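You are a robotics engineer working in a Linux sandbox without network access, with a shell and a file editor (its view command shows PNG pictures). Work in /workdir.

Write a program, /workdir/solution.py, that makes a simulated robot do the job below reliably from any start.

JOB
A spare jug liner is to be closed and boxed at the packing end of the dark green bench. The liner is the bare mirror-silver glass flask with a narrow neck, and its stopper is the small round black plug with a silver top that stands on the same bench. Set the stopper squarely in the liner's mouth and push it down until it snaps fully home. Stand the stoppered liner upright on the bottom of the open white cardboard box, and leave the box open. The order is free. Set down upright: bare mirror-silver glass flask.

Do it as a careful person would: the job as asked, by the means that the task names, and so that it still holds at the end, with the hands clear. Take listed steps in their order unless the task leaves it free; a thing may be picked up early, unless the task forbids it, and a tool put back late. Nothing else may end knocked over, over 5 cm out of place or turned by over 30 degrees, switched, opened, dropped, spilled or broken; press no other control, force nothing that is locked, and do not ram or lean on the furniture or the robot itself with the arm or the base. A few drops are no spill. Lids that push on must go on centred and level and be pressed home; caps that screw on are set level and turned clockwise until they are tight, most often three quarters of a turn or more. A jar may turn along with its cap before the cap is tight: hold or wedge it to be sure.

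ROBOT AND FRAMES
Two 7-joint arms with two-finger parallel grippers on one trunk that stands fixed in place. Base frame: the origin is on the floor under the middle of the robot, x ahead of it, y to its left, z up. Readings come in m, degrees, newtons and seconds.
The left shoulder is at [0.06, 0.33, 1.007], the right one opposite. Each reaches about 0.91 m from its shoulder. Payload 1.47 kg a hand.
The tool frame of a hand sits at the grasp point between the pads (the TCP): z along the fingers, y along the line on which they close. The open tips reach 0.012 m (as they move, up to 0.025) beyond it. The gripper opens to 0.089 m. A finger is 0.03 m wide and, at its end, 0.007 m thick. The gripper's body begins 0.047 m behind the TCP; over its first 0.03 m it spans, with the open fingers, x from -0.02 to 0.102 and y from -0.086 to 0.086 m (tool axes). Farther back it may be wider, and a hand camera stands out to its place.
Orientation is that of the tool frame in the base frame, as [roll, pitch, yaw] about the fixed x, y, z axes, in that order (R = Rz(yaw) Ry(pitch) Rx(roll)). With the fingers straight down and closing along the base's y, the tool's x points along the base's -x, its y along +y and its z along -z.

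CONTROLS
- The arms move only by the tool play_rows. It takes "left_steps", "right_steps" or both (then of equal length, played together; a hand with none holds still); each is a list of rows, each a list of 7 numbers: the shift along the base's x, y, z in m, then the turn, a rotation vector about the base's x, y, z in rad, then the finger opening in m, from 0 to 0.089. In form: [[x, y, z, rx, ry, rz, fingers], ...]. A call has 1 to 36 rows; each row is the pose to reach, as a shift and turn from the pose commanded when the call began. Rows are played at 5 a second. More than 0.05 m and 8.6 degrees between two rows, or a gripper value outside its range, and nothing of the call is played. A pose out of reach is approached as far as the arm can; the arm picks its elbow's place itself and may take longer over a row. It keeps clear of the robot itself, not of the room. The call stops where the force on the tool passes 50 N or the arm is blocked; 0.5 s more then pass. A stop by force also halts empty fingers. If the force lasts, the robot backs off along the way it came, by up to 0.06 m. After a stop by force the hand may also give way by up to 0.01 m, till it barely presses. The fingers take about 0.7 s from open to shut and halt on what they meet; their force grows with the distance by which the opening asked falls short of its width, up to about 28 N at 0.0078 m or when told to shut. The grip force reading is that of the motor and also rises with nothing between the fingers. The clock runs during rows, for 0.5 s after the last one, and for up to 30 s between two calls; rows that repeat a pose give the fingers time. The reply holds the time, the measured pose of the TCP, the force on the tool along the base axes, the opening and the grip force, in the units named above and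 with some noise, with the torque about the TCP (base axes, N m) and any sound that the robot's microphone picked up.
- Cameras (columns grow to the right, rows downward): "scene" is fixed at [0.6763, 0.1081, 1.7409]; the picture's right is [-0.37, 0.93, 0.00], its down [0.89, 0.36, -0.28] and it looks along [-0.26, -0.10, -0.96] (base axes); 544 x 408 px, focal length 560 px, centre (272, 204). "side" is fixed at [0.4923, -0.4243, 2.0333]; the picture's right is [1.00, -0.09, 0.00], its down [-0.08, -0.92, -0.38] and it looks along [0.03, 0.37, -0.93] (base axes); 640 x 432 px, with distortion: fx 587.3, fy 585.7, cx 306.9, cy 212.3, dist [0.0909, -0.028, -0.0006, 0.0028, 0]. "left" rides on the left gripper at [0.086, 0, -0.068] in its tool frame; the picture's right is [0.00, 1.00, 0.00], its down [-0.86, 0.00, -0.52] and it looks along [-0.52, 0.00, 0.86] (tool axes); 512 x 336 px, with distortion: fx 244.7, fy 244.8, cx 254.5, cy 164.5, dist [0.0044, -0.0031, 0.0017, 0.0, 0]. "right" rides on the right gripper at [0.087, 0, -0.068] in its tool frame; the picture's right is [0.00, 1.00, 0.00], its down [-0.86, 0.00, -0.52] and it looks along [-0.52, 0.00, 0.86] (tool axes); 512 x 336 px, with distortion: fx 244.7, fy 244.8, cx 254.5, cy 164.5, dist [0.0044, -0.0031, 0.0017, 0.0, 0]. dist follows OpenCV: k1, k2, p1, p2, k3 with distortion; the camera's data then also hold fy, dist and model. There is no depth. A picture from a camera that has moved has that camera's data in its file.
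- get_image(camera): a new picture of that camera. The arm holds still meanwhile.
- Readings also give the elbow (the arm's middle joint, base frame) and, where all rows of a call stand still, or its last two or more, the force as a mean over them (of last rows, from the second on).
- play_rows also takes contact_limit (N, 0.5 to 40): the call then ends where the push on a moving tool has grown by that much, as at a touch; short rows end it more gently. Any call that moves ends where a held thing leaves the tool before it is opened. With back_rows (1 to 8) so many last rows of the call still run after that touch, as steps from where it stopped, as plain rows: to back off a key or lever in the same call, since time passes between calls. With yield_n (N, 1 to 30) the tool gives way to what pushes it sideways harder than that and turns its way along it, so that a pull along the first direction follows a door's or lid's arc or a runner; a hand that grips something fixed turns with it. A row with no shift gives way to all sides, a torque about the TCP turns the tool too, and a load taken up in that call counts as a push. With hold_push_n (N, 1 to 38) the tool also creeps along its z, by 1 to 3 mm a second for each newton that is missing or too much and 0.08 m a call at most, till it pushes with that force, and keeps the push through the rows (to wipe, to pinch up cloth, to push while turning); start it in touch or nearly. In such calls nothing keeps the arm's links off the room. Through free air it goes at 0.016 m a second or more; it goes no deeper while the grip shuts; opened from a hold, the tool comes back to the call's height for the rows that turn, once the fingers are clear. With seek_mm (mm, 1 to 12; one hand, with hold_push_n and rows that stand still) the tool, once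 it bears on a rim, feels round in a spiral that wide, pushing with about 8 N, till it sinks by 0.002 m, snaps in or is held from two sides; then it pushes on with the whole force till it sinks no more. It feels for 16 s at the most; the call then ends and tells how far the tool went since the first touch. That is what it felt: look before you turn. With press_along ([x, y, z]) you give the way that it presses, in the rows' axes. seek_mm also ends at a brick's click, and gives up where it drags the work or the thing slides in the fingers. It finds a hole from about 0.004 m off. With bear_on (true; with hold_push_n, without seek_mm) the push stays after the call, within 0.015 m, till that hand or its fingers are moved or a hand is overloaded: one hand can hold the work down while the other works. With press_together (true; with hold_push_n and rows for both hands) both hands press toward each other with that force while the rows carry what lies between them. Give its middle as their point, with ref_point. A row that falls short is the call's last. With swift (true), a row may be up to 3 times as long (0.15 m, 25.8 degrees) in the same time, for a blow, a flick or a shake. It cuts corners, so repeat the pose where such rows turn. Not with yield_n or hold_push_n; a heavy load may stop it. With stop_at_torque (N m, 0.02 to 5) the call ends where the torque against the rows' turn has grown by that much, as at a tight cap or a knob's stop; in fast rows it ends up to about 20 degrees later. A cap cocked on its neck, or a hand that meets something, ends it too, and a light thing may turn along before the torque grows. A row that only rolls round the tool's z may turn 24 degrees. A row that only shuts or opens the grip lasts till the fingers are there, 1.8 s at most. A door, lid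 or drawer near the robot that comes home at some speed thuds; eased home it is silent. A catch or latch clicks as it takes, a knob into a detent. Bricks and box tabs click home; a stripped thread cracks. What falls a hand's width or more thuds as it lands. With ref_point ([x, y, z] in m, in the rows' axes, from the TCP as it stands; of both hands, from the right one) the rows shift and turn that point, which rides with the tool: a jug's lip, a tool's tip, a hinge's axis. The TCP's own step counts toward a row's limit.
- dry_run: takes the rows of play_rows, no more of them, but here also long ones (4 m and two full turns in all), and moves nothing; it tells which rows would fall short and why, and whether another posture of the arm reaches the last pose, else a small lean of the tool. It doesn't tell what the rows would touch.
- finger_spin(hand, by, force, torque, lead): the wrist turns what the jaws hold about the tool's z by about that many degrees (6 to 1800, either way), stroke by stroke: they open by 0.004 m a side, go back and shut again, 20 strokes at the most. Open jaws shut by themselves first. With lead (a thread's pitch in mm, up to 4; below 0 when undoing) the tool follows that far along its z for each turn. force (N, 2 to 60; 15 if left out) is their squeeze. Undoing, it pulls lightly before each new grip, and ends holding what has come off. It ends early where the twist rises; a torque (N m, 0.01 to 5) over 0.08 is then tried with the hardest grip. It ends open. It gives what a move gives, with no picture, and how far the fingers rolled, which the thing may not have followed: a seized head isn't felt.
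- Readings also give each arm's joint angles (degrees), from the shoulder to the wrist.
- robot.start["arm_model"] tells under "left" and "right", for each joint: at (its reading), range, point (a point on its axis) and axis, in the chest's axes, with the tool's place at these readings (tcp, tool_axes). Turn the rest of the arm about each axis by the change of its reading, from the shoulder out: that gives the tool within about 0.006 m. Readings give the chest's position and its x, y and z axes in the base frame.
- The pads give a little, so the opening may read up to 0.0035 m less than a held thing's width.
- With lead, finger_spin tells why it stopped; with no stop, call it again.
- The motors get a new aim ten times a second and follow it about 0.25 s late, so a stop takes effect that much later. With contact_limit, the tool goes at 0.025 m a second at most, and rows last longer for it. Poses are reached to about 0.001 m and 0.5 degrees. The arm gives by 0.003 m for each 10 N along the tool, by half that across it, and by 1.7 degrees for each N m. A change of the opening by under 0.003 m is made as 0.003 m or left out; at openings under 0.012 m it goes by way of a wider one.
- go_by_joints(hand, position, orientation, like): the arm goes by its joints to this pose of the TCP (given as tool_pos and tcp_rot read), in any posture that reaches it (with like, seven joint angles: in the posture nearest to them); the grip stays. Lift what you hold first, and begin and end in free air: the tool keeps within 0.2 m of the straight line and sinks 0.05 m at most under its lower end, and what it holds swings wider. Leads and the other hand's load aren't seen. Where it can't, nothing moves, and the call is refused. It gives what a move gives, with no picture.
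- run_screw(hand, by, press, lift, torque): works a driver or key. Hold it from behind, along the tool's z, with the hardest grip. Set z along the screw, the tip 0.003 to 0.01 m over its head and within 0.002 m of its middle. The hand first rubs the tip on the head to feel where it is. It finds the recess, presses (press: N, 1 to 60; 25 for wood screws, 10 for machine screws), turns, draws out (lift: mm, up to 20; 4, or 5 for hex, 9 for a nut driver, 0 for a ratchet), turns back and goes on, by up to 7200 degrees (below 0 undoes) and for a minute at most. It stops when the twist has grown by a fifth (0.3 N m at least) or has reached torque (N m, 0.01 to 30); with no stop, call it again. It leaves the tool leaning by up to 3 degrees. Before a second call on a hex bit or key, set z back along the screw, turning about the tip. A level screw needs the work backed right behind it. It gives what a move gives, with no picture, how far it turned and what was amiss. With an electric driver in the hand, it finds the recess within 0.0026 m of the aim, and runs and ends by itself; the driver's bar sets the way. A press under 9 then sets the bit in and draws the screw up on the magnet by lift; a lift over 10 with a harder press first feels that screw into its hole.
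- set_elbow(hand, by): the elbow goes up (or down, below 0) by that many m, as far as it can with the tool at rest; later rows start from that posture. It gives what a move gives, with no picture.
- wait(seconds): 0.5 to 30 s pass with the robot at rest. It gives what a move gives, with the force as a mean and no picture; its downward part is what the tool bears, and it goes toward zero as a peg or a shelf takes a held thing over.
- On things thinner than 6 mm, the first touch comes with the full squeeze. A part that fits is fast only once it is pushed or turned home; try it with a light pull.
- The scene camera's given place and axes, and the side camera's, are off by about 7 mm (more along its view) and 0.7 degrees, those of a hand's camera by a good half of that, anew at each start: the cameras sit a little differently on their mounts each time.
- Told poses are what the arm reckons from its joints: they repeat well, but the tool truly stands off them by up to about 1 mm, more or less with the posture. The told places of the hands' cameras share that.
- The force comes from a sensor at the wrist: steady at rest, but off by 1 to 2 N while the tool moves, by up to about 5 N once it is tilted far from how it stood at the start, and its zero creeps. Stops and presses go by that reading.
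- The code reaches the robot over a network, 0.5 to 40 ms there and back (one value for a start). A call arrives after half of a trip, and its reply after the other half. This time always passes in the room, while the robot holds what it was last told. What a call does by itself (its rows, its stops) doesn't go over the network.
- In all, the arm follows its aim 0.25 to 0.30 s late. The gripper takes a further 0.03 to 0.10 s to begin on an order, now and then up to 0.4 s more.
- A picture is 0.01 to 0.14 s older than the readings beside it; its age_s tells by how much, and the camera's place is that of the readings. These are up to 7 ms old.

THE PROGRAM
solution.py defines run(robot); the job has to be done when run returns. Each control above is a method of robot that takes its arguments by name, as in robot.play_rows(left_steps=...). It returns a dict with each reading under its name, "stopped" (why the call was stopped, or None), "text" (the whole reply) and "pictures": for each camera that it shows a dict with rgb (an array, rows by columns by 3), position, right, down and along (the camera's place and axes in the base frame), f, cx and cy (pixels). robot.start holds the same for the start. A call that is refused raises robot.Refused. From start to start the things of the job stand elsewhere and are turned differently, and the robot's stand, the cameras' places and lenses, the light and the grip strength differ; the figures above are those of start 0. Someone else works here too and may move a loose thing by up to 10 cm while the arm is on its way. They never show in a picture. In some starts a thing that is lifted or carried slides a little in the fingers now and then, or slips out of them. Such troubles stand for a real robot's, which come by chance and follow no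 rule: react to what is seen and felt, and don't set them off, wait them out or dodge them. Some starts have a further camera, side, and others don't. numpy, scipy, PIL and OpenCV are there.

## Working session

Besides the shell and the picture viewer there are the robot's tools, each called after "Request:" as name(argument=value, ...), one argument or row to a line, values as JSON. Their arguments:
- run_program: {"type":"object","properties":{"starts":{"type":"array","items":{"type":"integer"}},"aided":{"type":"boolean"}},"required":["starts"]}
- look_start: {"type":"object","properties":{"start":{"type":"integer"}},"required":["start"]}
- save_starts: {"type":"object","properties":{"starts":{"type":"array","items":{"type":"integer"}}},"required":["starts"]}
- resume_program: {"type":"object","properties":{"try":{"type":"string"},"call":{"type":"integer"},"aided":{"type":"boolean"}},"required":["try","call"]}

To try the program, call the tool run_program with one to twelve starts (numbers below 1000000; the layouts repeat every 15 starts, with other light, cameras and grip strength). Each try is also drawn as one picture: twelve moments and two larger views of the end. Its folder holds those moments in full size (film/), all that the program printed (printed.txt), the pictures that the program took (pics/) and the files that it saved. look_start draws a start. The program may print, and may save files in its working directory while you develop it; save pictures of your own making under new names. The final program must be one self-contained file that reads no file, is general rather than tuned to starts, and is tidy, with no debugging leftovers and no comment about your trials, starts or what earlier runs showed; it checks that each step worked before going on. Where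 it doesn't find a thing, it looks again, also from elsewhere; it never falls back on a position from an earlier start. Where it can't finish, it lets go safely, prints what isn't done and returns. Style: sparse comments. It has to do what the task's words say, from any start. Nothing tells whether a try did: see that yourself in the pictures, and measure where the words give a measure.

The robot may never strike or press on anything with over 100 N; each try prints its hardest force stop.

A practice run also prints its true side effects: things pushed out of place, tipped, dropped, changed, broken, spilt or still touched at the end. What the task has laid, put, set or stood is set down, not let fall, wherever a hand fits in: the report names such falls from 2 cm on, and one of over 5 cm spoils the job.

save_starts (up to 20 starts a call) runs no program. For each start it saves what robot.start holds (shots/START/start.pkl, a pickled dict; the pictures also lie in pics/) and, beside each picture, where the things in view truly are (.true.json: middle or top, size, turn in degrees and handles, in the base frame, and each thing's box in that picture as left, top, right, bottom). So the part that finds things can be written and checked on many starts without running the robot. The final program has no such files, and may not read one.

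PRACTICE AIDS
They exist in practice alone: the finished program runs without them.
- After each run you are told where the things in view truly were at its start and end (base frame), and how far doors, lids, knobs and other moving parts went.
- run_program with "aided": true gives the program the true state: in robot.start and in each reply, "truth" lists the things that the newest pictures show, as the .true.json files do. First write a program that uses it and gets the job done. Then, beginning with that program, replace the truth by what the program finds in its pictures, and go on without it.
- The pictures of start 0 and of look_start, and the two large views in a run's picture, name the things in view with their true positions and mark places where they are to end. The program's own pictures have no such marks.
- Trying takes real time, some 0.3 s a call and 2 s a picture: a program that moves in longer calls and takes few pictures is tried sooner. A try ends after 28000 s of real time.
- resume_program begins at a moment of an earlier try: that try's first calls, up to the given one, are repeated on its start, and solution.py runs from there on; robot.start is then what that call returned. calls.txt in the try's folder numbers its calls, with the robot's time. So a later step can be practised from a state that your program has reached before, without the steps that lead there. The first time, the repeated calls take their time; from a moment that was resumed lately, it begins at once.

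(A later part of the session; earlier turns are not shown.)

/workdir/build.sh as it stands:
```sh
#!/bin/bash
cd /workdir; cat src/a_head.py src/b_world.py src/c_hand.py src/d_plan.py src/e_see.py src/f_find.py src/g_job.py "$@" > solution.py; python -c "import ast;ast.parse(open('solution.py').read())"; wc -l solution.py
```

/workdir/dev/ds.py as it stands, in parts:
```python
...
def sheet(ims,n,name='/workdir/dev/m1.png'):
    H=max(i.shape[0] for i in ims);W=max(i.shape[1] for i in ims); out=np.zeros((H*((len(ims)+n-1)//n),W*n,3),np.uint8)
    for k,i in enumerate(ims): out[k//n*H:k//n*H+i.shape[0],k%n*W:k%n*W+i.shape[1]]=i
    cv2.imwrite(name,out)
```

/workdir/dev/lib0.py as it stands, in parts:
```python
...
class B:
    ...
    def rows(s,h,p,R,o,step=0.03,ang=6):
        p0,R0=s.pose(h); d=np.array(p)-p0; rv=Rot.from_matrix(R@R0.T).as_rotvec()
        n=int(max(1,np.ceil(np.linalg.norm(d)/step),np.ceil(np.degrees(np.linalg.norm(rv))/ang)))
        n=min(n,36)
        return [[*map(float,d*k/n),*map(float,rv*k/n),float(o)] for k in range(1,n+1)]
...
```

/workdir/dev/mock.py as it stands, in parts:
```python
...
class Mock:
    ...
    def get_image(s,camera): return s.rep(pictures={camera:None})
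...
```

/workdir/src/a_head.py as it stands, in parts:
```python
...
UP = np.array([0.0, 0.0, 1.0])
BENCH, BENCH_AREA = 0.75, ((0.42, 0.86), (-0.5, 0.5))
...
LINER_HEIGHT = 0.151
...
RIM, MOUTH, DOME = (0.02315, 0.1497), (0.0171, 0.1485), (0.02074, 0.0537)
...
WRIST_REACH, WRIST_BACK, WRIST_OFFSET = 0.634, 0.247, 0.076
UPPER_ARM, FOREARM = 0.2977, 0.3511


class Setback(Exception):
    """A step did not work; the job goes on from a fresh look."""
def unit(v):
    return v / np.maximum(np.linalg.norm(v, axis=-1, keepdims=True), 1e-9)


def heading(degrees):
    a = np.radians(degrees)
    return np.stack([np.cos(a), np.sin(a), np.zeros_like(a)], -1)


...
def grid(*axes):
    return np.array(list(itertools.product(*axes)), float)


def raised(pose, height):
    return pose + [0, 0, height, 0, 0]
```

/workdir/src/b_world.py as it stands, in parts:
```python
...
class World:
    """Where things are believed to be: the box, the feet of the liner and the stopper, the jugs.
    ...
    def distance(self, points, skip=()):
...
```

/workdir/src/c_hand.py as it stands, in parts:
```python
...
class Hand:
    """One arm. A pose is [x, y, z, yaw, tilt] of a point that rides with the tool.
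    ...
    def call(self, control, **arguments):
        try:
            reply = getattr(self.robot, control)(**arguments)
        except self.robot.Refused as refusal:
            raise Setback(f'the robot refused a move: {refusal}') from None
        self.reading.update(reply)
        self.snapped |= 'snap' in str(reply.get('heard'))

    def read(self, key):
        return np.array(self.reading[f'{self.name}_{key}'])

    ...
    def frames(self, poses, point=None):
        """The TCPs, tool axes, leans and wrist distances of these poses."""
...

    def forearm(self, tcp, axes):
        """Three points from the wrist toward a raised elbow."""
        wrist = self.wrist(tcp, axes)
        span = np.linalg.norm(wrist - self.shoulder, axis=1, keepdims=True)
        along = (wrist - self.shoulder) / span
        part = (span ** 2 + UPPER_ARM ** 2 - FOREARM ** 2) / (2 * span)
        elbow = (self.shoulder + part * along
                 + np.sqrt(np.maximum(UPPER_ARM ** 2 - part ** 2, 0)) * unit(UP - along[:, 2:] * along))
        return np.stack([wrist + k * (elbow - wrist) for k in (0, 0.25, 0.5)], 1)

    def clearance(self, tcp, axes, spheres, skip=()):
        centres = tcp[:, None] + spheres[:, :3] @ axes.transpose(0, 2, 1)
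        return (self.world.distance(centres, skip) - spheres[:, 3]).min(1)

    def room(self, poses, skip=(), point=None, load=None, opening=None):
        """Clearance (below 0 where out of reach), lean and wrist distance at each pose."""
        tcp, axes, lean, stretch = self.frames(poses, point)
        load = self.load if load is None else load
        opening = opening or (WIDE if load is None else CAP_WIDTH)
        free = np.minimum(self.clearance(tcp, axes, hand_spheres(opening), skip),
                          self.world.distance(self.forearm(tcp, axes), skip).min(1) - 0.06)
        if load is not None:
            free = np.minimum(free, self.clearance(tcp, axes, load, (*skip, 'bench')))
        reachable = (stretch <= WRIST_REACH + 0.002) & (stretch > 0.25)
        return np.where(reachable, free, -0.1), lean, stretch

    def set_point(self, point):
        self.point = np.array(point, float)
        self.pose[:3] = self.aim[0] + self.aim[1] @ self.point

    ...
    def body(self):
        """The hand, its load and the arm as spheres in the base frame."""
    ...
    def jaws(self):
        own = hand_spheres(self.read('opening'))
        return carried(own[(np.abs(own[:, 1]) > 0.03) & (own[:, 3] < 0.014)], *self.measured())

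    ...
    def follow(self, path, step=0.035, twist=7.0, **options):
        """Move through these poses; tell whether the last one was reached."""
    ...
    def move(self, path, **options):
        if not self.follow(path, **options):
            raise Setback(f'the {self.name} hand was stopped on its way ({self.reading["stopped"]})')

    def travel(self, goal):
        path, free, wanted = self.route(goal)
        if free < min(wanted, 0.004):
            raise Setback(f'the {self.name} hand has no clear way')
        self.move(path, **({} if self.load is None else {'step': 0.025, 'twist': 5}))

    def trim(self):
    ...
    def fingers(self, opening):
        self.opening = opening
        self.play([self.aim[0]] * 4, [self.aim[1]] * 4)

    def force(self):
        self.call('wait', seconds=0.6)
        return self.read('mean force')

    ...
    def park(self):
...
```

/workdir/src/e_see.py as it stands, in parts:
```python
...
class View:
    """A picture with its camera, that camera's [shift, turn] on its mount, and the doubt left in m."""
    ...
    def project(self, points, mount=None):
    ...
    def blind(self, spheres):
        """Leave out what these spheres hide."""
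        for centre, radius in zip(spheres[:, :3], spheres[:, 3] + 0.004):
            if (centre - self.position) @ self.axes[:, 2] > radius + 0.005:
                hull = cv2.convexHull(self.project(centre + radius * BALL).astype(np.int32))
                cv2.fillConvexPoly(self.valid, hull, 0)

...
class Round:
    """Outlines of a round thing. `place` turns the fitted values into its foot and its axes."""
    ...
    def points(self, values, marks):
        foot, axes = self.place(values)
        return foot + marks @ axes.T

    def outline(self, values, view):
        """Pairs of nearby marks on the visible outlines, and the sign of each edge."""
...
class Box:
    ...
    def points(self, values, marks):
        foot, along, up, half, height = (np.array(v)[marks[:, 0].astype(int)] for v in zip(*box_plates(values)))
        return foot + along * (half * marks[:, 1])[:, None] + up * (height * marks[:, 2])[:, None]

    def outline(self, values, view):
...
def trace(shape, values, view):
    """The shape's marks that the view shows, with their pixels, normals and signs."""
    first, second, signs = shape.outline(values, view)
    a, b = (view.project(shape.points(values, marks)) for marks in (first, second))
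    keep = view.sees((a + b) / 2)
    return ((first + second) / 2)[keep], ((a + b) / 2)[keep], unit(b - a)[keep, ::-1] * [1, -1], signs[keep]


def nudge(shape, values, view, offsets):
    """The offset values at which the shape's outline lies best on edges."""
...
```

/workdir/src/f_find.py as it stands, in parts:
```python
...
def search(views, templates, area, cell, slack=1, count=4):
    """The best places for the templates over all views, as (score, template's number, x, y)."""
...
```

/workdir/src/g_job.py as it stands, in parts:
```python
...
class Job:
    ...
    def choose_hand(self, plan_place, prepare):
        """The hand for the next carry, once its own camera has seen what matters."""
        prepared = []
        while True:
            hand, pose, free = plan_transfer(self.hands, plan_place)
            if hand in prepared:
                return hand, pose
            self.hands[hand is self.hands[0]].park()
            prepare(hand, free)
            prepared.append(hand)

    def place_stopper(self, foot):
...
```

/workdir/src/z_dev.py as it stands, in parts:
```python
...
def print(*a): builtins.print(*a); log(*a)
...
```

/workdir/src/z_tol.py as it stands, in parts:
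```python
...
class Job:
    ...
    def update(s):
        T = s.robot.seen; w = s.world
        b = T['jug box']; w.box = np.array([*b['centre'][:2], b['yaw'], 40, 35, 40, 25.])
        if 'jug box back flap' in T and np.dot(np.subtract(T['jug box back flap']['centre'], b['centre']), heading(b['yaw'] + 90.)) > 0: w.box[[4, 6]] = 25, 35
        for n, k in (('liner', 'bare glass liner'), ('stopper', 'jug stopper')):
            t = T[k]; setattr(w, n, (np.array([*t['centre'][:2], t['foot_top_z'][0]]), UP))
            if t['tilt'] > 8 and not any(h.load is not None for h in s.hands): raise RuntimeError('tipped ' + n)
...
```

View /workdir/dev/m1.png

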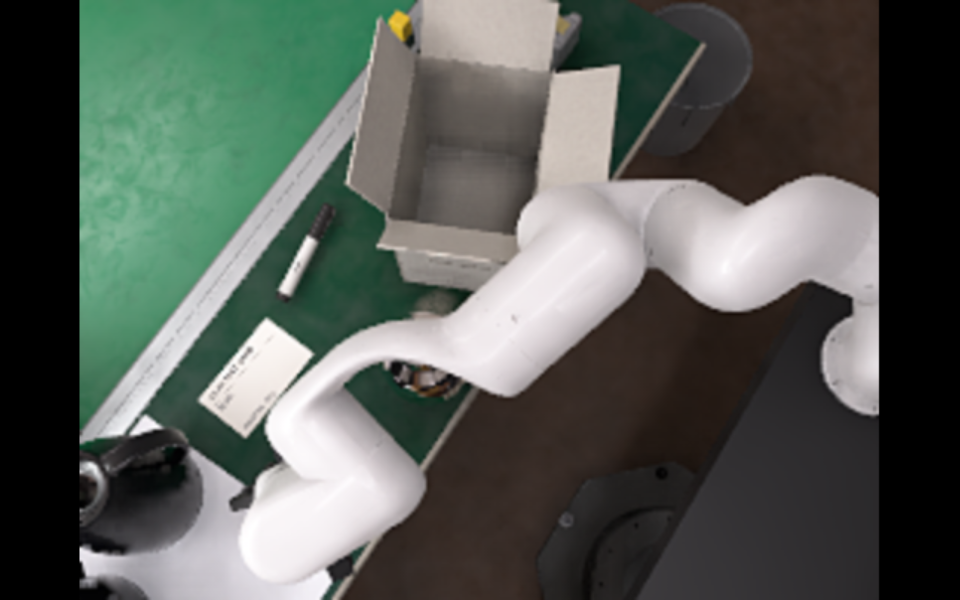

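```bash
cd /workdir; python - <<'E'
p='src/c_hand.py'; s=open(p).read()
old=s[s.index("    def forearm(self, tcp, axes):"):s.index("    def clearance(")]
new='''    def elbow(self, wrist, swing):
        """The elbow's place when it is swung outward from its highest by so many degrees."""
        span = np.linalg.norm(wrist - self.shoulder, axis=-1, keepdims=True)
        along = (wrist - self.shoulder) / span
        part = (span ** 2 + UPPER_ARM ** 2 - FOREARM ** 2) / (2 * span)
        up, swing = unit(UP - along[..., 2:] * along), np.radians(swing)
        aside = np.cos(swing) * up + self.side * np.sin(swing) * np.cross(up, along)
        return self.shoulder + part * along + np.sqrt(np.maximum(UPPER_ARM ** 2 - part ** 2, 0)) * aside

    def forearm_clearance(self, tcp, axes, skip):
        wrist = self.wrist(tcp, axes)
        centres = np.linspace(wrist, self.elbow(wrist, ELBOW_SWING), len(FOREARM_RADII), axis=1)
        return (self.world.distance(centres, skip) - FOREARM_RADII).min(1)

'''
s=s.replace(old,new)
s=s.replace("""                          self.world.distance(self.forearm(tcp, axes), skip).min(1) - 0.06)""","""                          self.forearm_clearance(tcp, axes, skip))""")
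s=s.replace("""            raise Setback(f'the {self.name} hand has no clear way')
        self.move(""","""            raise Setback(f'the {self.name} hand has no clear way')
        self.raise_elbow()
        self.move(""")
s=s.replace("""    def travel(self, goal):""","""    def raise_elbow(self):
        if self.read('elbow')[2] < self.elbow(self.wrist(*self.aim), 0.7 * ELBOW_SWING)[2]:
            self.call('set_elbow', hand=self.name, by=0.2)

    def travel(self, goal):""")
open(p,'w').write(s)
p='src/a_head.py'; s=open(p).read()
s=s.replace("UPPER_ARM, FOREARM = 0.2977, 0.3511\n","UPPER_ARM, FOREARM, ELBOW_SWING = 0.2977, 0.3511, 30\nFOREARM_RADII = np.array([0.06, 0.06, 0.07, 0.09, 0.115])\n")
open(p,'w').write(s)
p='src/g_job.py'; s=open(p).read()
s=s.replace("""            if hand in prepared:
                return hand, pose
            self.hands[hand is self.hands[0]].park()
""","""            self.hands[hand is self.hands[0]].park()
            if hand in prepared:
                return hand, pose
""")
open(p,'w').write(s)
E
cat src/a_head.py src/b_world.py src/c_hand.py > solution.py; cat >> solution.py <<'E'
import pickle
def run(robot):
    h=Hand(robot,'left',World()); h.pose=np.array([0.6065,0.2651,0.8711,65.2126,0]); out=[]
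    h.follow(raised(h.pose,0.15))
    for p in ([0.596,0.007-0.02,0.95,90,31],[0.596,0.007+0.02,0.90,90,31],[0.596,0.06,0.90,270,0],[0.596,0.13,0.88,270,20],[0.596,0.13,0.86,270,45]):
        print(h.follow(np.array(p)), h.read('joint angles'))
        r=robot.get_image(camera='left'); out.append(dict(pic=r['pictures']['left'],truth=r['truth']))
    pickle.dump(out,open('lie.pkl','wb'))
E
```

```text
(no output)
```

Request:
resume_program(
  try="015_start23",
  call=27,
  aided=true,
)

```text
start 23: the program ran to its end; ended at 66 s after 12 calls; force stops 0; side effects: liner tipped; picture: runs/019_start23/film.png
truly, at the start (base frame, m): bare glass liner middle [0.583, 0.077, 0.825], turned 167.0 degrees; gift box top [0.729, -0.223, 0.753], turned 99.0 degrees; jug box back flap middle [0.641, -0.237, 1.002], turned to 25.0 degrees (shut -90.0, open 35.0); jug box right flap middle [0.711, -0.108, 0.993], turned to 40.0 degrees (shut -90.0, open 40.0); jug stopper middle [0.6, 0.24, 0.777], turned -90.0 degrees; jug box left flap middle [0.747, -0.338, 0.993], turned to 40.0 degrees (shut -90.0, open 40.0)
truly, at the end (base frame, m): bare glass liner middle [0.596, 0.007, 0.796], turned -167.0 degrees; gift box top [0.729, -0.223, 0.753], turned 99.0 degrees; jug stopper middle [0.6, 0.24, 0.777], turned -90.0 degrees; leak test card middle [0.73, 0.2, 0.75], turned -93.0 degrees; marker pen middle [0.77, 0.04, 0.759], turned -80.0 degrees; vacuum jug middle [0.743, 0.366, 0.852], turned 70.0 degrees; vacuum jug's liner middle [0.748, 0.381, 0.844], turned -127.0 degrees; jug box right flap middle [0.711, -0.108, 0.993], turned to 40.0 degrees (shut -90.0, open 40.0); silicone seal ring middle [0.748, 0.381, 0.922], turned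 -127.0 degrees; jug base middle [0.748, 0.381, 0.759], turned 70.0 degrees; jug box back flap middle [0.641, -0.237, 1.002], turned to 25.0 degrees (shut -90.0, open 35.0); jug box middle [0.729, -0.223, 0.859], turned 99.0 degrees; packing paper middle [0.664, 0.49, 0.75], its own corners [[0.514, 0.67, 0.75], [0.514, 0.31, 0.75], [0.814, 0.31, 0.75], [0.814, 0.67, 0.75]], 100% lying open; vacuum jug middle [0.708, 0.515, 0.852], turned 125.0 degrees; vacuum jug's liner middle [0.699, 0.528, 0.845], turned 50.0 degrees; silicone seal ring middle [0.699, 0.528, 0.923], turned 50.0 degrees
truly, parts that move: jug box back flap turns from -90 (shut) to 35 (open) degrees: 25 at the start, 25 to 25 on the way, 25 at the end; jug box right flap turns from -90 (shut) to 40 (open) degrees: 40 at the start, 40 to 40 on the way, 40 at the end; jug box left flap turns from -90 (shut) to 40 (open) degrees: 40 at the start, 40 to 40 on the way, 40 at the end; jug box front flap turns from -90 (shut) to 35 (open) degrees: 35 at the start, 35 to 35 on the way, 35 at the end
True [ 38.1  50.7   9.1  46.8 -30.7  97.5 -43.6]
True [ 35.   52.6   8.8  51.4 -30.2  97.6 -46.7]
True [ 36.2  28.9 -11.9  89.6   6.6  62.3 112.7]
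True [ 20.5  21.8  -7.1 105.7  29.1  51.5  85.9]
True [  6.3  26.    0.2 108.3  57.3  56.7  58.3]
```

```bash
cd /workdir/dev; cat > lie2.py <<'E'
from ds import *
P=pickle.load(open('/workdir/runs/019_start23/lie.pkl','rb'))
mount=np.array([ 0.0022, -0.0016, -0.0052,  0.001 ,  0.0016,  0.0002])
ims=[]
for e in P:
    v=View(e['pic'],mount,0.008); c=v.project(np.array([[0.594,0.02,0.796]]))[0]; d=np.linalg.norm(v.position-[0.594,0.02,0.796])
    s=int(245*0.2/d); ims.append(cv2.resize(cv2.getRectSubPix(e['pic']['rgb'][:,:,::-1].copy(),(s,s),tuple(map(float,c))),(420,420),interpolation=cv2.INTER_CUBIC))
sheet(ims,3)
E
python lie2.py
```

```text
(no output)
```

View /workdir/dev/m1.png

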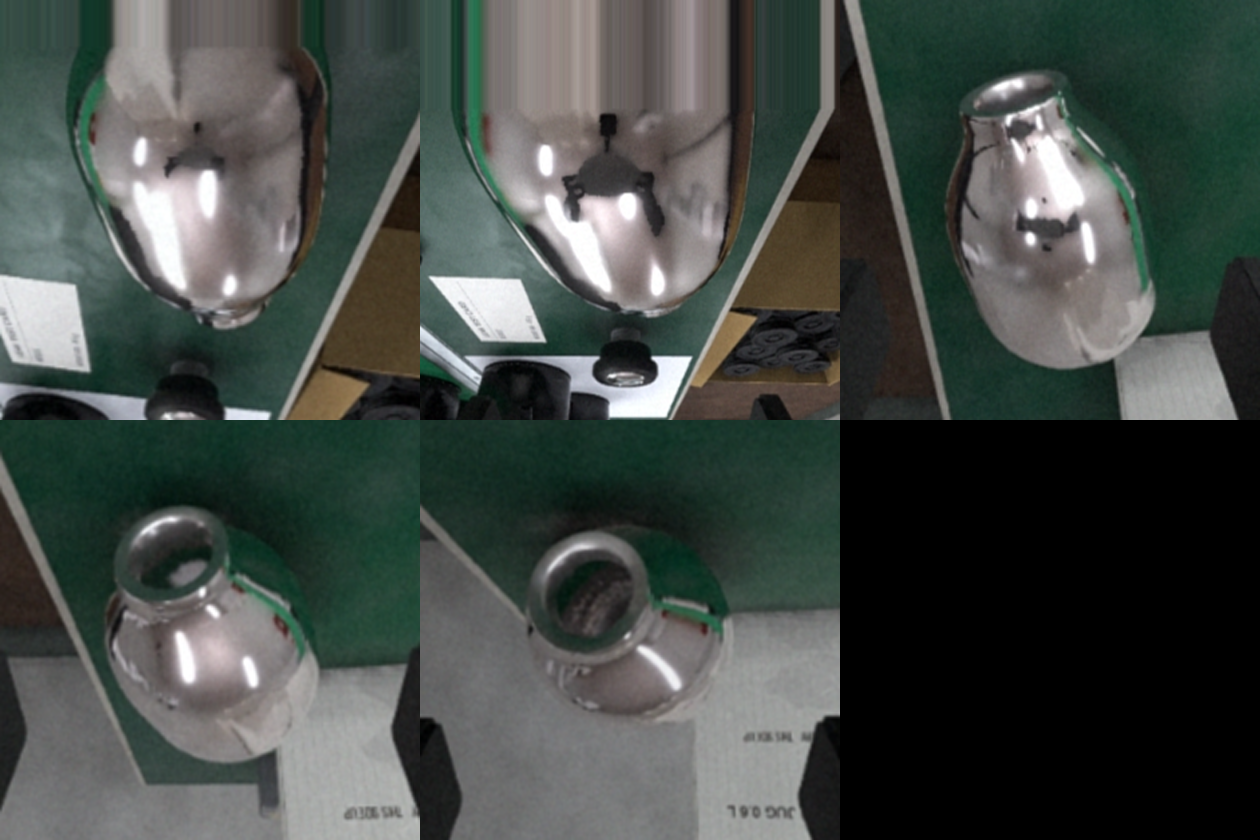

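```bash
cd /workdir/dev; cat > lie3.py <<'E'
from ds import *
np.set_printoptions(precision=4)
P=pickle.load(open('/workdir/runs/019_start23/lie.pkl','rb'))
mount=np.array([ 0.0022, -0.0016, -0.0052,  0.001 ,  0.0016,  0.0002])
def lying(v):
    a=heading(v[2]); return np.array([v[0],v[1],BENCH+v[3]])-LINER_HEIGHT*a, np.column_stack([np.cross(UP,a),UP,a])
V=[View(e['pic'],mount,0.008) for e in P]
sh=Round([([RIM],0)],[(MOUTH,0)],lying)
v=np.array([0.596-0.0755*np.sin(np.radians(14)),0.007+0.0755*np.cos(np.radians(14)),104,0.046])
off=grid(np.arange(-8,9)*.001,np.arange(-8,9)*.001,[0],[0])
v,s=fit(sh,nudge(sh,v,V[3],off),[.005,.005,8,.002],V[2:5]); print(v,s,'centre',v[:2]-0.0755*heading(v[2])[:2])
BODY=[(0.028,0),(0.039,0.007),(0.0445,0.017),(0.046,0.028),(0.046,0.092),(0.043,0.105),(0.036,0.118)]
NECK=[(0.036,0.118),(0.0215,0.135)]; N2=[(0.0215,0.135),(0.0215,0.145)]; LIP=[(0.0232,0.145),RIM]
def ov(view,place,vals,c,size=0.19):
    d=np.linalg.norm(view.position-c); s=int(view.picture['f']*size/d); q=view.project(np.array([c]))[0]; N=620
    im=cv2.resize(cv2.getRectSubPix(view.picture['rgb'][:,:,::-1].copy(),(s,s),tuple(map(float,q))),(N,N),interpolation=cv2.INTER_CUBIC); im=(255*(im/255.)**0.7).astype(np.uint8)
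    for part in (BODY,NECK,N2,LIP):
        R_=Round([(part,0)],[],place); m,px,_,_=trace(R_,vals,view)
        for p in px: cv2.circle(im,tuple(((p-q)*N/s+N/2-.5).round().astype(int).tolist()),1,(0,0,255),-1)
        a,b,_=R_.outline(vals,view)
        for t in np.linspace(0.1,.9,5):
          for p,l in zip(view.project(R_.points(vals,a+(b-a)*t)),np.abs(a[:,2]-b[:,2])):
            if l>.004: cv2.circle(im,tuple(((p-q)*N/s+N/2-.5).round().astype(int).tolist()),1,(0,0,255),-1)
    return im
ims=[ov(V[2],lying,v,np.array([0.594,0.02,0.796]))]
Q=pickle.load(open('/workdir/runs/015_start23/pics.pkl','rb'))
e=[e for e in Q if e['cam']=='left' and e['n']>40]
for x in e[:0]: pass
e=[e for e in Q if e['n']==37][0]
e=[e for e in Q if e['n']==27][0]
e=[e for e in Q if e['cam']=='scene'][1]
ims.append(ov(View(e['pic'],np.zeros(6),.01),lying,v,np.array([0.594,0.007,0.796])))
sheet(ims,2)
E
python lie3.py
```

```text
[  0.5789   0.0821 103.3911   0.045 ] 0.7929059 centre [0.5963 0.0086]
```

View /workdir/dev/m1.png

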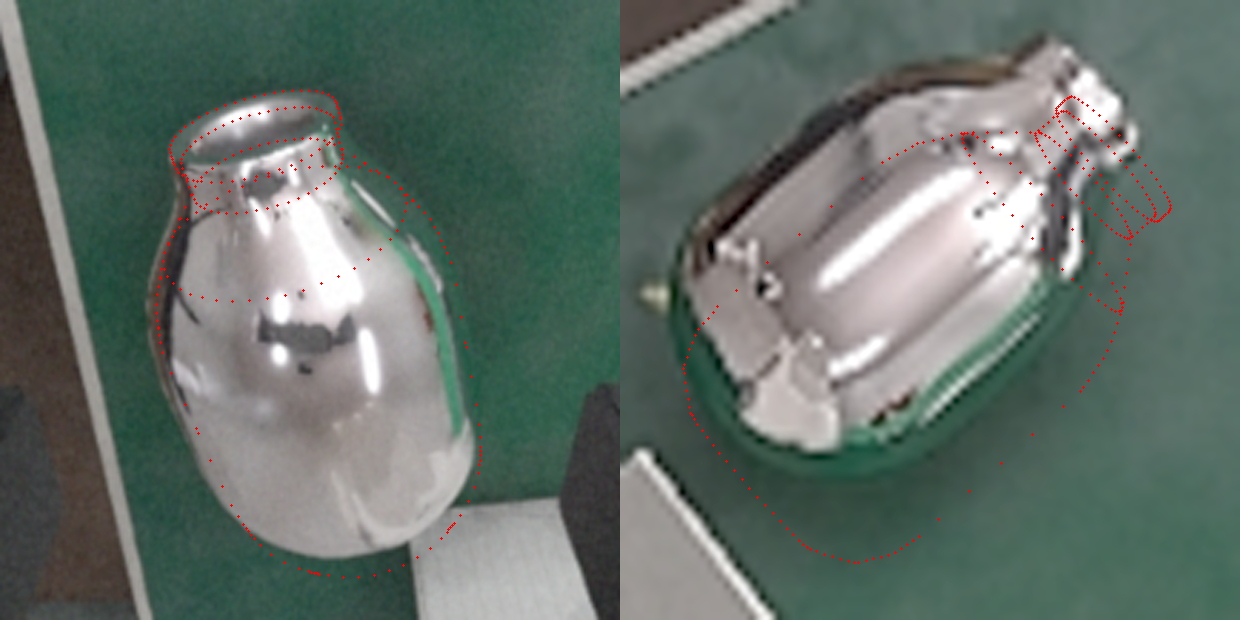

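```bash
cd /workdir; cat src/a_head.py src/b_world.py src/c_hand.py > solution.py; cat >> solution.py <<'E'
PROFILE=np.array([(0.024,0),(0.036,0.006),(0.043,0.016),(0.046,0.03),(0.046,0.092)])
LIP=0.1475
def run(robot):
    h=Hand(robot,'left',World()); h.pose=np.array([0.6065,0.2651,0.8711,65.2126,0])
    def show(tag):
        r=h.reading; L=[t for t in r.get('truth',[]) if t['name']=='bare glass liner']
        print(tag,r['t'],h.read('tool_pos'),h.read('force'),h.read('wrist_torque'),h.read('opening'),h.read('joint angles').round(),[(t['centre'],t['tilt']) for t in L],r['stopped'] and r['stopped'][:60],r.get('heard'))
    h.follow(raised(h.pose,0.1))
    phi=102; t=45; a=heading(phi); lip=np.array([0.5803,0.0807,0.796])-0.0035*a
    h.set_point([0.005,0,0.013])
    g=np.array([*lip,phi,-t]); back=np.array([*(a*np.sin(np.radians(t))+UP*np.cos(np.radians(t))),0,0])
    h.follow(g+0.06*back); show('pre')
    h.fingers(0.07)
    h.follow(g,step=0.008,contact_limit=4); show('at')
    robot.get_image(camera='left')
    h.fingers(0); show('shut')
    for b in np.arange(10,91,10.):
        s,c=np.sin(np.radians(b)),np.cos(np.radians(b))
        z=((LIP-PROFILE[:,1])*s+PROFILE[:,0]*c).max()
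        p=lip-a*((LIP-0.03)*(1-c)+0.03*np.radians(b)); p[2]=BENCH+z+0.002
        h.follow(np.array([*p,phi,-t+b]),step=0.01,twist=4); show(b)
    robot.get_image(camera='left')
    h.follow(raised(h.pose,-0.012),step=0.003,contact_limit=3); show('down')
    h.fingers(0.07); show('open'); h.force(); show('w')
    h.follow(raised(h.pose,0.06),step=0.01); show('up')
E
```

```text
(no output)
```

Request:
resume_program(
  try="015_start23",
  call=27,
  aided=true,
)

```text
start 23: the program ran to its end; ended at 83 s after 20 calls; force stops 0; side effects: liner tipped; marker was pushed out of place; gift box back flap is still touched; picture: runs/020_start23/film.png
truly, at the start (base frame, m): bare glass liner middle [0.583, 0.077, 0.825], turned 167.0 degrees; gift box top [0.729, -0.223, 0.753], turned 99.0 degrees; jug box back flap middle [0.641, -0.237, 1.002], turned to 25.0 degrees (shut -90.0, open 35.0); jug box right flap middle [0.711, -0.108, 0.993], turned to 40.0 degrees (shut -90.0, open 40.0); jug stopper middle [0.6, 0.24, 0.777], turned -90.0 degrees; jug box left flap middle [0.747, -0.338, 0.993], turned to 40.0 degrees (shut -90.0, open 40.0)
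truly, at the end (base frame, m): bare glass liner middle [0.802, -0.08, 0.798], turned -69.0 degrees; gift box top [0.733, -0.242, 0.755], turned 94.0 degrees; jug box right flap middle [0.731, -0.126, 0.995], turned to 38.7 degrees (shut -90.0, open 40.0); jug box back flap middle [0.651, -0.248, 1.005], turned to 25.0 degrees (shut -90.0, open 35.0); jug box middle [0.736, -0.242, 0.861], turned 94.0 degrees; jug box front flap middle [0.833, -0.236, 0.998], turned to 35.0 degrees (shut -90.0, open 35.0); jug box left flap middle [0.747, -0.358, 0.994], turned to 40.0 degrees (shut -90.0, open 40.0); marker pen middle [0.783, 0.092, 0.76], turned -62.0 degrees; jug stopper middle [0.6, 0.24, 0.777], turned -90.0 degrees; tape dispenser middle [0.72, -0.38, 0.786], turned 0.0 degrees; leak test card middle [0.731, 0.203, 0.75], turned -93.0 degrees
truly, parts that move: jug box back flap turns from -90 (shut) to 35 (open) degrees: 25 at the start, 25 to 25 on the way, 25 at the end; jug box right flap turns from -90 (shut) to 40 (open) degrees: 40 at the start, 38.7 to 40 on the way, 38.7 at the end; jug box left flap turns from -90 (shut) to 40 (open) degrees: 40 at the start, 40 to 40 on the way, 40 at the end; jug box front flap turns from -90 (shut) to 35 (open) degrees: 35 at the start, 35 to 35 on the way, 35 at the end
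0.03] 0.0888 [ -13.   21.   24.  123.   62.   37. -120.] [([0.596, 0.007, 0.796], 90)] None None
at 57.8 [0.5782 0.0893 0.8022] [-0.5  0.2  0. ] [-0.03 -0.06  0.04] 0.0699 [  -9.   30.   27.  118.   66.   30. -123.] [([0.596, 0.007, 0.796], 90)] None None
shut 59.6 [0.5785 0.0896 0.8022] [ 0.   0.4 -0.1] [-0.04 -0.01  0.02] 0.0513 [  -9.   30.   27.  118.   66.   30. -123.] [([0.597, 0.006, 0.796], 90)] None None
10.0 61.2 [0.5802 0.0814 0.8261] [-0.3 -0.4 -1.3] [ 0.05  0.   -0.02] 0.0513 [   1.   25.   20.  117.   48.   29. -101.] [([0.598, 0.001, 0.803], 78)] None None
20.0 62.8 [0.5825 0.0703 0.8476] [ 0.1  0.  -1.3] [ 0.12 -0.02  0.03] 0.0508 [ 11.  23.  11. 113.  30.  34. -80.] [([0.599, -0.004, 0.809], 66)] None None
30.0 64.4 [0.5859 0.0551 0.8663] [ 0.3 -0.3 -1.5] [0.09 0.   0.  ] 0.0508 [ 20.  24.   5. 106.  14.  43. -64.] [([0.601, -0.011, 0.814], 55)] None None
40.0 66.0 [0.5903 0.0366 0.8832] [-0.1 -0.4 -2.2] [ 0.11  0.04 -0.01] 0.0508 [ 26.  28.   2.  94.   4.  55. -52.] [([0.603, -0.019, 0.819], 44)] None None
50.0 67.7 [0.5941 0.0143 0.8981] [ 0.   0.3 -0.6] [0.06 0.02 0.  ] 0.0504 [ 32.  36.  -0.  77.  -4.  70. -45.] [([0.603, -0.025, 0.823], 30)] None None
60.0 69.3 [ 0.5999 -0.0089  0.9065] [ 0.5 -0.4 -2. ] [0.11 0.08 0.  ] 0.0504 [ 37.  50.  -2.  53.  -9.  89. -41.] [([0.606, -0.034, 0.825], 19)] None None
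70.0 71.3 [ 0.603  -0.0337  0.9133] [-0.3 -0.3 -2.7] [ 0.12 -0.01 -0.02] 0.0504 [ 42.  53.  -5.  47. -13.  89. -36.] [([0.619, -0.053, 0.832], 17)] None None
80.0 73.5 [ 0.6063 -0.0584  0.9152] [-0.6  0.  -1.8] [ 0.05 -0.02  0.  ] 0.0504 [ 47.  53.  -7.  48. -17.  86. -29.] [([0.634, -0.074, 0.836], 22)] None None
90.0 75.7 [ 0.6095 -0.0842  0.9127] [-0.4 -0.9 -2. ] [0.11 0.06 0.01] 0.0499 [ 51.  55. -10.  48. -20.  82. -20.] [([0.649, -0.092, 0.837], 27)] None None
down 77.6 [ 0.6092 -0.0841  0.9067] [-0.4 -0.4 -1.5] [ 0.02  0.02 -0.03] 0.0499 [ 51.  55. -10.  49. -20.  81. -20.] [([0.648, -0.092, 0.831], 26)] stopped in row 7 (left hand): the force on the tool changed  None
open 79.2 [ 0.6093 -0.0842  0.907 ] [ 0.2 -0.3  0.8] [ 0.05 -0.04  0.  ] 0.0697 [ 50.  56. -10.  47. -20.  82. -20.] [([0.655, -0.092, 0.829], 21)] None None
w 80.3 [ 0.6094 -0.0842  0.9069] [ 0.2 -0.5  0.9] [ 0.05 -0.03  0.01] 0.0697 [ 50.  56. -10.  47. -20.  82. -20.] [([0.655, -0.092, 0.829], 21)] None None
up 82.7 [ 0.6092 -0.0836  0.966 ] [-0.5 -0.5 -0.1] [ 0.08 -0.05 -0.02] 0.0697 [ 51.  52. -10.  44. -20.  86. -22.] [([0.802, -0.08, 0.798], 87)] None None
```

```bash
cd /workdir; cat src/a_head.py src/b_world.py src/c_hand.py > solution.py; cat >> solution.py <<'E'
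LIP=0.1475
def run(robot):
    h=Hand(robot,'left',World()); h.pose=np.array([0.6065,0.2651,0.8711,65.2126,0])
    def show(tag):
        r=h.reading; L=[t for t in r.get('truth',[]) if t['name']=='bare glass liner']
        print(tag,h.read('force')[2],h.read('wrist_torque')[0],h.read('opening'),[(t['centre'],t['tilt']) for t in L],bool(r['stopped']),h.frames(h.pose)[2])
    h.follow(raised(h.pose,0.1))
    phi=102; t=60; a=heading(phi); lip=np.array([0.5803,0.0807,0.796])-0.0035*a
    h.set_point([0.003,0,0.016])
    g=np.array([*lip,phi,-t]); back=np.array([*(a*np.sin(np.radians(t))+UP*np.cos(np.radians(t))),0,0])
    h.follow(g+0.06*back); show('pre')
    h.fingers(0.07)
    h.follow(g,step=0.008,contact_limit=4); show('at')
    robot.get_image(camera='left')
    h.fingers(0); show('shut')
    for b in (15,30,45,55):
        s,c=np.sin(np.radians(b)),np.cos(np.radians(b))
        z=(LIP-0.042)*s+0.004*c+0.042
        p=lip-a*((LIP-0.042)*(1-c)); p[2]=BENCH+z
        h.follow(np.array([*p,phi,-t+b]),step=0.01,twist=4); show(b)
    h.follow(np.array([0.585,0.05,BENCH+LIP+0.01,phi,90-t]),step=0.01,twist=4); show(90)
    robot.get_image(camera='left')
    h.follow(raised(h.pose,-0.02),step=0.003,contact_limit=3); show('down')
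    h.fingers(0.07); show('open'); h.force(); show('w')
    h.follow(raised(h.pose,0.06),step=0.01); show('up')
E
```

```text
(no output)
```

Request:
resume_program(
  try="015_start23",
  call=27,
  aided=true,
)

```text
start 23: the program ran to its end; ended at 77 s after 16 calls; force stops 0; side effects: none; picture: runs/021_start23/film.png
truly, at the start (base frame, m): bare glass liner middle [0.583, 0.077, 0.825], turned 167.0 degrees; gift box top [0.729, -0.223, 0.753], turned 99.0 degrees; jug box back flap middle [0.641, -0.237, 1.002], turned to 25.0 degrees (shut -90.0, open 35.0); jug box right flap middle [0.711, -0.108, 0.993], turned to 40.0 degrees (shut -90.0, open 40.0); jug stopper middle [0.6, 0.24, 0.777], turned -90.0 degrees; jug box left flap middle [0.747, -0.338, 0.993], turned to 40.0 degrees (shut -90.0, open 40.0)
truly, at the end (base frame, m): bare glass liner middle [0.588, 0.044, 0.825], turned 170.0 degrees; gift box top [0.729, -0.223, 0.753], turned 99.0 degrees; jug box right flap middle [0.711, -0.108, 0.993], turned to 40.0 degrees (shut -90.0, open 40.0); jug stopper middle [0.6, 0.24, 0.777], turned -90.0 degrees; jug box back flap middle [0.641, -0.237, 1.002], turned to 25.0 degrees (shut -90.0, open 35.0); marker pen middle [0.77, 0.04, 0.759], turned -80.0 degrees; leak test card middle [0.73, 0.2, 0.75], turned -93.0 degrees; jug box middle [0.729, -0.223, 0.859], turned 99.0 degrees; jug box front flap middle [0.822, -0.208, 0.998], turned to 35.0 degrees (shut -90.0, open 35.0); silicone seal ring middle [0.748, 0.381, 0.922], turned -127.0 degrees; vacuum jug middle [0.743, 0.366, 0.852], turned 70.0 degrees; vacuum jug's liner middle [0.748, 0.381, 0.844], turned -127.0 degrees; jug box left flap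 middle [0.747, -0.338, 0.993], turned to 40.0 degrees (shut -90.0, open 40.0); jug base middle [0.748, 0.381, 0.759], turned 70.0 degrees
truly, parts that move: jug box back flap turns from -90 (shut) to 35 (open) degrees: 25 at the start, 25 to 25 on the way, 25 at the end; jug box right flap turns from -90 (shut) to 40 (open) degrees: 40 at the start, 40 to 40 on the way, 40 at the end; jug box left flap turns from -90 (shut) to 40 (open) degrees: 40 at the start, 40 to 40 on the way, 40 at the end; jug box front flap turns from -90 (shut) to 35 (open) degrees: 35 at the start, 35 to 35 on the way, 35 at the end
pre -0.1 -0.03 0.0888 [([0.596, 0.007, 0.796], 90)] False [0.]
at 0.0 -0.05 0.0699 [([0.596, 0.007, 0.796], 90)] False [0.]
shut 0.1 -0.03 0.0488 [([0.597, 0.006, 0.796], 90)] False [0.]
15 -0.3 0.02 0.046 [([0.598, 0.003, 0.805], 75)] False [0.]
30 -2.4 0.21 0.046 [([0.598, 0.0, 0.812], 61)] False [0.]
45 -2.9 0.2 0.046 [([0.6, -0.004, 0.818], 46)] False [0.]
55 -2.1 -0.01 0.046 [([0.6, -0.009, 0.821], 36)] False [0.]
90 2.5 -0.08 0.046 [([0.588, 0.044, 0.826], 1)] False [0.3125]
down 0.6 -0.05 0.046 [([0.588, 0.044, 0.826], 0)] True [0.625]
open 0.1 -0.01 0.0697 [([0.588, 0.044, 0.825], 0)] False [0.625]
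w 0.1 0.0 0.0697 [([0.588, 0.044, 0.825], 0)] False [0.625]
up 0.4 0.0 0.0697 [([0.588, 0.044, 0.825], 0)] False [4.6875]
```

```bash
cd /workdir/dev; cat > lie4.py <<'E'
from ds import *
np.set_printoptions(precision=3,suppress=True,linewidth=200)
class Rb: pass
def surveys(r):
    P=pickle.load(open(f'/workdir/runs/{r}/pics.pkl','rb')); rb=Rb(); rb.start=pickle.load(open(f'/workdir/shots/{int(r.split("start")[-1])%15}/start.pkl','rb')); H=[Hand(rb,h,World()) for h in('left','right')]
    out=[]
    for e in P:
        if 'survey' not in e['tag']: continue
        if e['cam']=='scene': out.append([])
        v=View(e['pic'],np.zeros(6),0.008 if e['cam'] in('left','right') else 0.014)
        for h in H:
            h.reading.update(e['state']); v.blind(h.jaws() if h.name==e['cam'] else h.body())
        v.e=e; out[-1].append(v)
    return out
def tmpl(yaw,prof,level,sign):
    prof=np.array(prof); pts=np.vstack([prof,prof[::-1]*[-1,1],prof[:1]]); rows=[]
    for a,b in zip(pts,pts[1:]):
        n=max(1,round(np.linalg.norm(b-a)/0.009)); d=b-a
        for p in np.linspace(a,b,2*n+1)[1::2]:
            rows.append([*((p[1]-0.0755)*heading(yaw)-p[0]*heading(yaw+90)+(BENCH+level)*UP),yaw+np.degrees(np.arctan2(d[0],d[1]))*-1-90,sign])
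    return np.array(rows)
def tmpl(yaw,prof,level,sign):
    half=np.array([z-0.0755+1j*r for r,z in prof]); ring=np.concatenate([half,half[::-1].conj(),half[:1]])*np.exp(1j*np.radians(yaw)); rows=[]
    for a,b in zip(ring,ring[1:]):
        for p in np.linspace(a,b,2*max(1,round(abs(b-a)/0.009))+1)[1::2]: rows.append([p.real,p.imag,BENCH+level,np.angle((b-a)*1j,deg=True),sign])
    return np.array(rows)
if __name__=='__main__':
  A=[(0.02,0.002),(0.036,0.012),(0.043,0.03),(0.043,0.095),(0.021,0.135),(0.021,0.15)]
  B=[(0.018,0.006),(0.031,0.014),(0.037,0.03),(0.037,0.095),(0.018,0.133),(0.019,0.15)]
  yaws=np.arange(0,360,10.)
  for r in sys.argv[1:]:
    for S in surveys(r)[:2]:
        L=S[-1].e['truth']['bare glass liner']; print(r,len(S),L['centre'],L['tilt'])
        for name,prof,level,sign,slack in (('A0',A,.05,0,2),('A-',A,.05,-1,2),('B-',B,.06,-1,2),('B-3',B,.06,-1,3)):
            t=time.time(); f=search(S,[tmpl(y,prof,level,sign) for y in yaws],BENCH_AREA,0.004,slack); print('   ',name,[(round(float(s),2),int(yaws[i]),round(float(x),3),round(float(y),3)) for s,i,x,y in f[:3]],round(time.time()-t,1))
E
python lie4.py 015_start23 015_start25 011_start3
```

```text
Traceback (most recent call last):
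  File "/workdir/dev/lie4.py", line 32, in <module>
    for S in surveys(r)[:2]:
             ~~~~~~~^^^
  File "/workdir/dev/lie4.py", line 13, in surveys
    v.e=e; out[-1].append(v)
           ~~~^^^^
IndexError: list index out of range
```

```bash
cd /workdir/dev; python - <<'E'
import pickle
P=pickle.load(open('/workdir/runs/015_start23/pics.pkl','rb')); print([(e['n'],e['cam'],e['tag']) for e in P][:16])
E
sed -i "s/if 'survey' not in e\['tag'\]: continue/if 'survey' not in e['tag'] and e['cam'] in ('left','right'): continue/" lie4.py; python lie4.py 015_start23 015_start25 011_start3
```

```text
[(7, 'scene', 'run/work/limited'), (8, 'side', 'run/work/limited'), (10, 'left', 'limited/survey/look_at'), (12, 'left', 'limited/survey/look_at'), (15, 'right', 'limited/survey/look_at'), (17, 'right', 'limited/survey/look_at'), (21, 'left', 'prepare/walk_round/look_at'), (23, 'left', 'prepare/walk_round/look_at'), (25, 'left', 'prepare/walk_round/look_at'), (27, 'left', 'take/look_at'), (29, 'left', 'work/close_liner'), (33, 'left', 'close_liner/take'), (37, 'left', 'work/close_liner/look_at'), (42, 'scene', 'run/work/limited'), (43, 'side', 'run/work/limited'), (45, 'right', 'limited/survey/look_at')]
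015_start23 6 [0.583, 0.077, 0.825] 0
    A0 [(0.42, 60, 0.732, 0.376), (0.38, 230, 0.772, 0.408), (0.38, 180, 0.572, 0.076)] 1.0
    A- [(0.41, 90, 0.696, 0.184), (0.33, 280, 0.78, 0.044), (0.32, 80, 0.7, 0.224)] 0.7
    B- [(0.45, 90, 0.696, 0.184), (0.35, 260, 0.692, 0.144), (0.32, 80, 0.7, 0.224)] 0.6
    B-3 [(0.52, 90, 0.688, 0.176), (0.44, 190, 0.584, 0.084), (0.43, 90, 0.696, 0.216)] 0.6
015_start23 6 [0.596, 0.007, 0.796] 90
    A0 [(0.53, 100, 0.596, 0.012), (0.4, 60, 0.732, 0.376), (0.37, 280, 0.6, -0.028)] 0.6
    A- [(0.58, 100, 0.596, 0.016), (0.4, 90, 0.704, 0.184), (0.38, 280, 0.6, -0.024)] 0.6
    B- [(0.61, 100, 0.592, 0.016), (0.43, 90, 0.7, 0.184), (0.41, 280, 0.6, -0.024)] 0.6
    B-3 [(0.71, 100, 0.592, 0.012), (0.51, 90, 0.7, 0.176), (0.49, 280, 0.596, -0.028)] 0.7
015_start25 6 [0.592, 0.069, 0.825] 0
    A0 [(0.39, 60, 0.724, 0.372), (0.38, 230, 0.764, 0.372), (0.37, 190, 0.592, 0.064)] 0.7
    A- [(0.36, 90, 0.692, 0.184), (0.32, 280, 0.776, 0.04), (0.3, 190, 0.612, 0.068)] 0.6
    B- [(0.41, 90, 0.692, 0.176), (0.34, 270, 0.692, 0.136), (0.32, 90, 0.696, 0.216)] 0.6
    B-3 [(0.48, 90, 0.688, 0.172), (0.46, 190, 0.6, 0.064), (0.4, 230, 0.564, 0.044)] 0.6
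015_start25 6 [0.58, -0.005, 0.796] 90
    A0 [(0.56, 90, 0.58, 0.0), (0.39, 270, 0.576, -0.04), (0.38, 240, 0.752, 0.372)] 0.6
    A- [(0.63, 90, 0.58, 0.004), (0.41, 270, 0.584, -0.036), (0.32, 80, 0.712, 0.184)] 0.6
    B- [(0.61, 90, 0.58, 0.0), (0.41, 270, 0.576, -0.04), (0.37, 90, 0.696, 0.172)] 0.9
    B-3 [(0.7, 90, 0.576, -0.008), (0.46, 80, 0.572, 0.032), (0.44, 260, 0.572, -0.048)] 0.7
011_start3 6 [0.576, 0.051, 0.825] 0
    A0 [(0.36, 230, 0.768, 0.336), (0.35, 20, 0.572, 0.04), (0.34, 50, 0.728, 0.324)] 0.6
    A- [(0.34, 90, 0.7, 0.14), (0.29, 280, 0.564, 0.016), (0.29, 280, 0.78, -0.008)] 0.6
    B- [(0.39, 90, 0.688, 0.136), (0.32, 270, 0.688, 0.096), (0.32, 190, 0.572, 0.056)] 0.6
    B-3 [(0.45, 190, 0.572, 0.056), (0.45, 90, 0.684, 0.132), (0.42, 260, 0.584, 0.016)] 0.6
011_start3 6 [0.565, -0.004, 0.796] 90
    A0 [(0.45, 90, 0.56, 0.004), (0.34, 270, 0.568, -0.036), (0.34, 60, 0.764, 0.304)] 0.6
    A- [(0.48, 90, 0.564, 0.008), (0.37, 270, 0.568, -0.032), (0.32, 90, 0.7, 0.132)] 0.7
    B- [(0.48, 80, 0.564, 0.004), (0.37, 270, 0.56, -0.036), (0.34, 90, 0.7, 0.132)] 0.6
    B-3 [(0.58, 80, 0.564, 0.0), (0.43, 260, 0.56, -0.04), (0.41, 90, 0.696, 0.128)] 0.7
```

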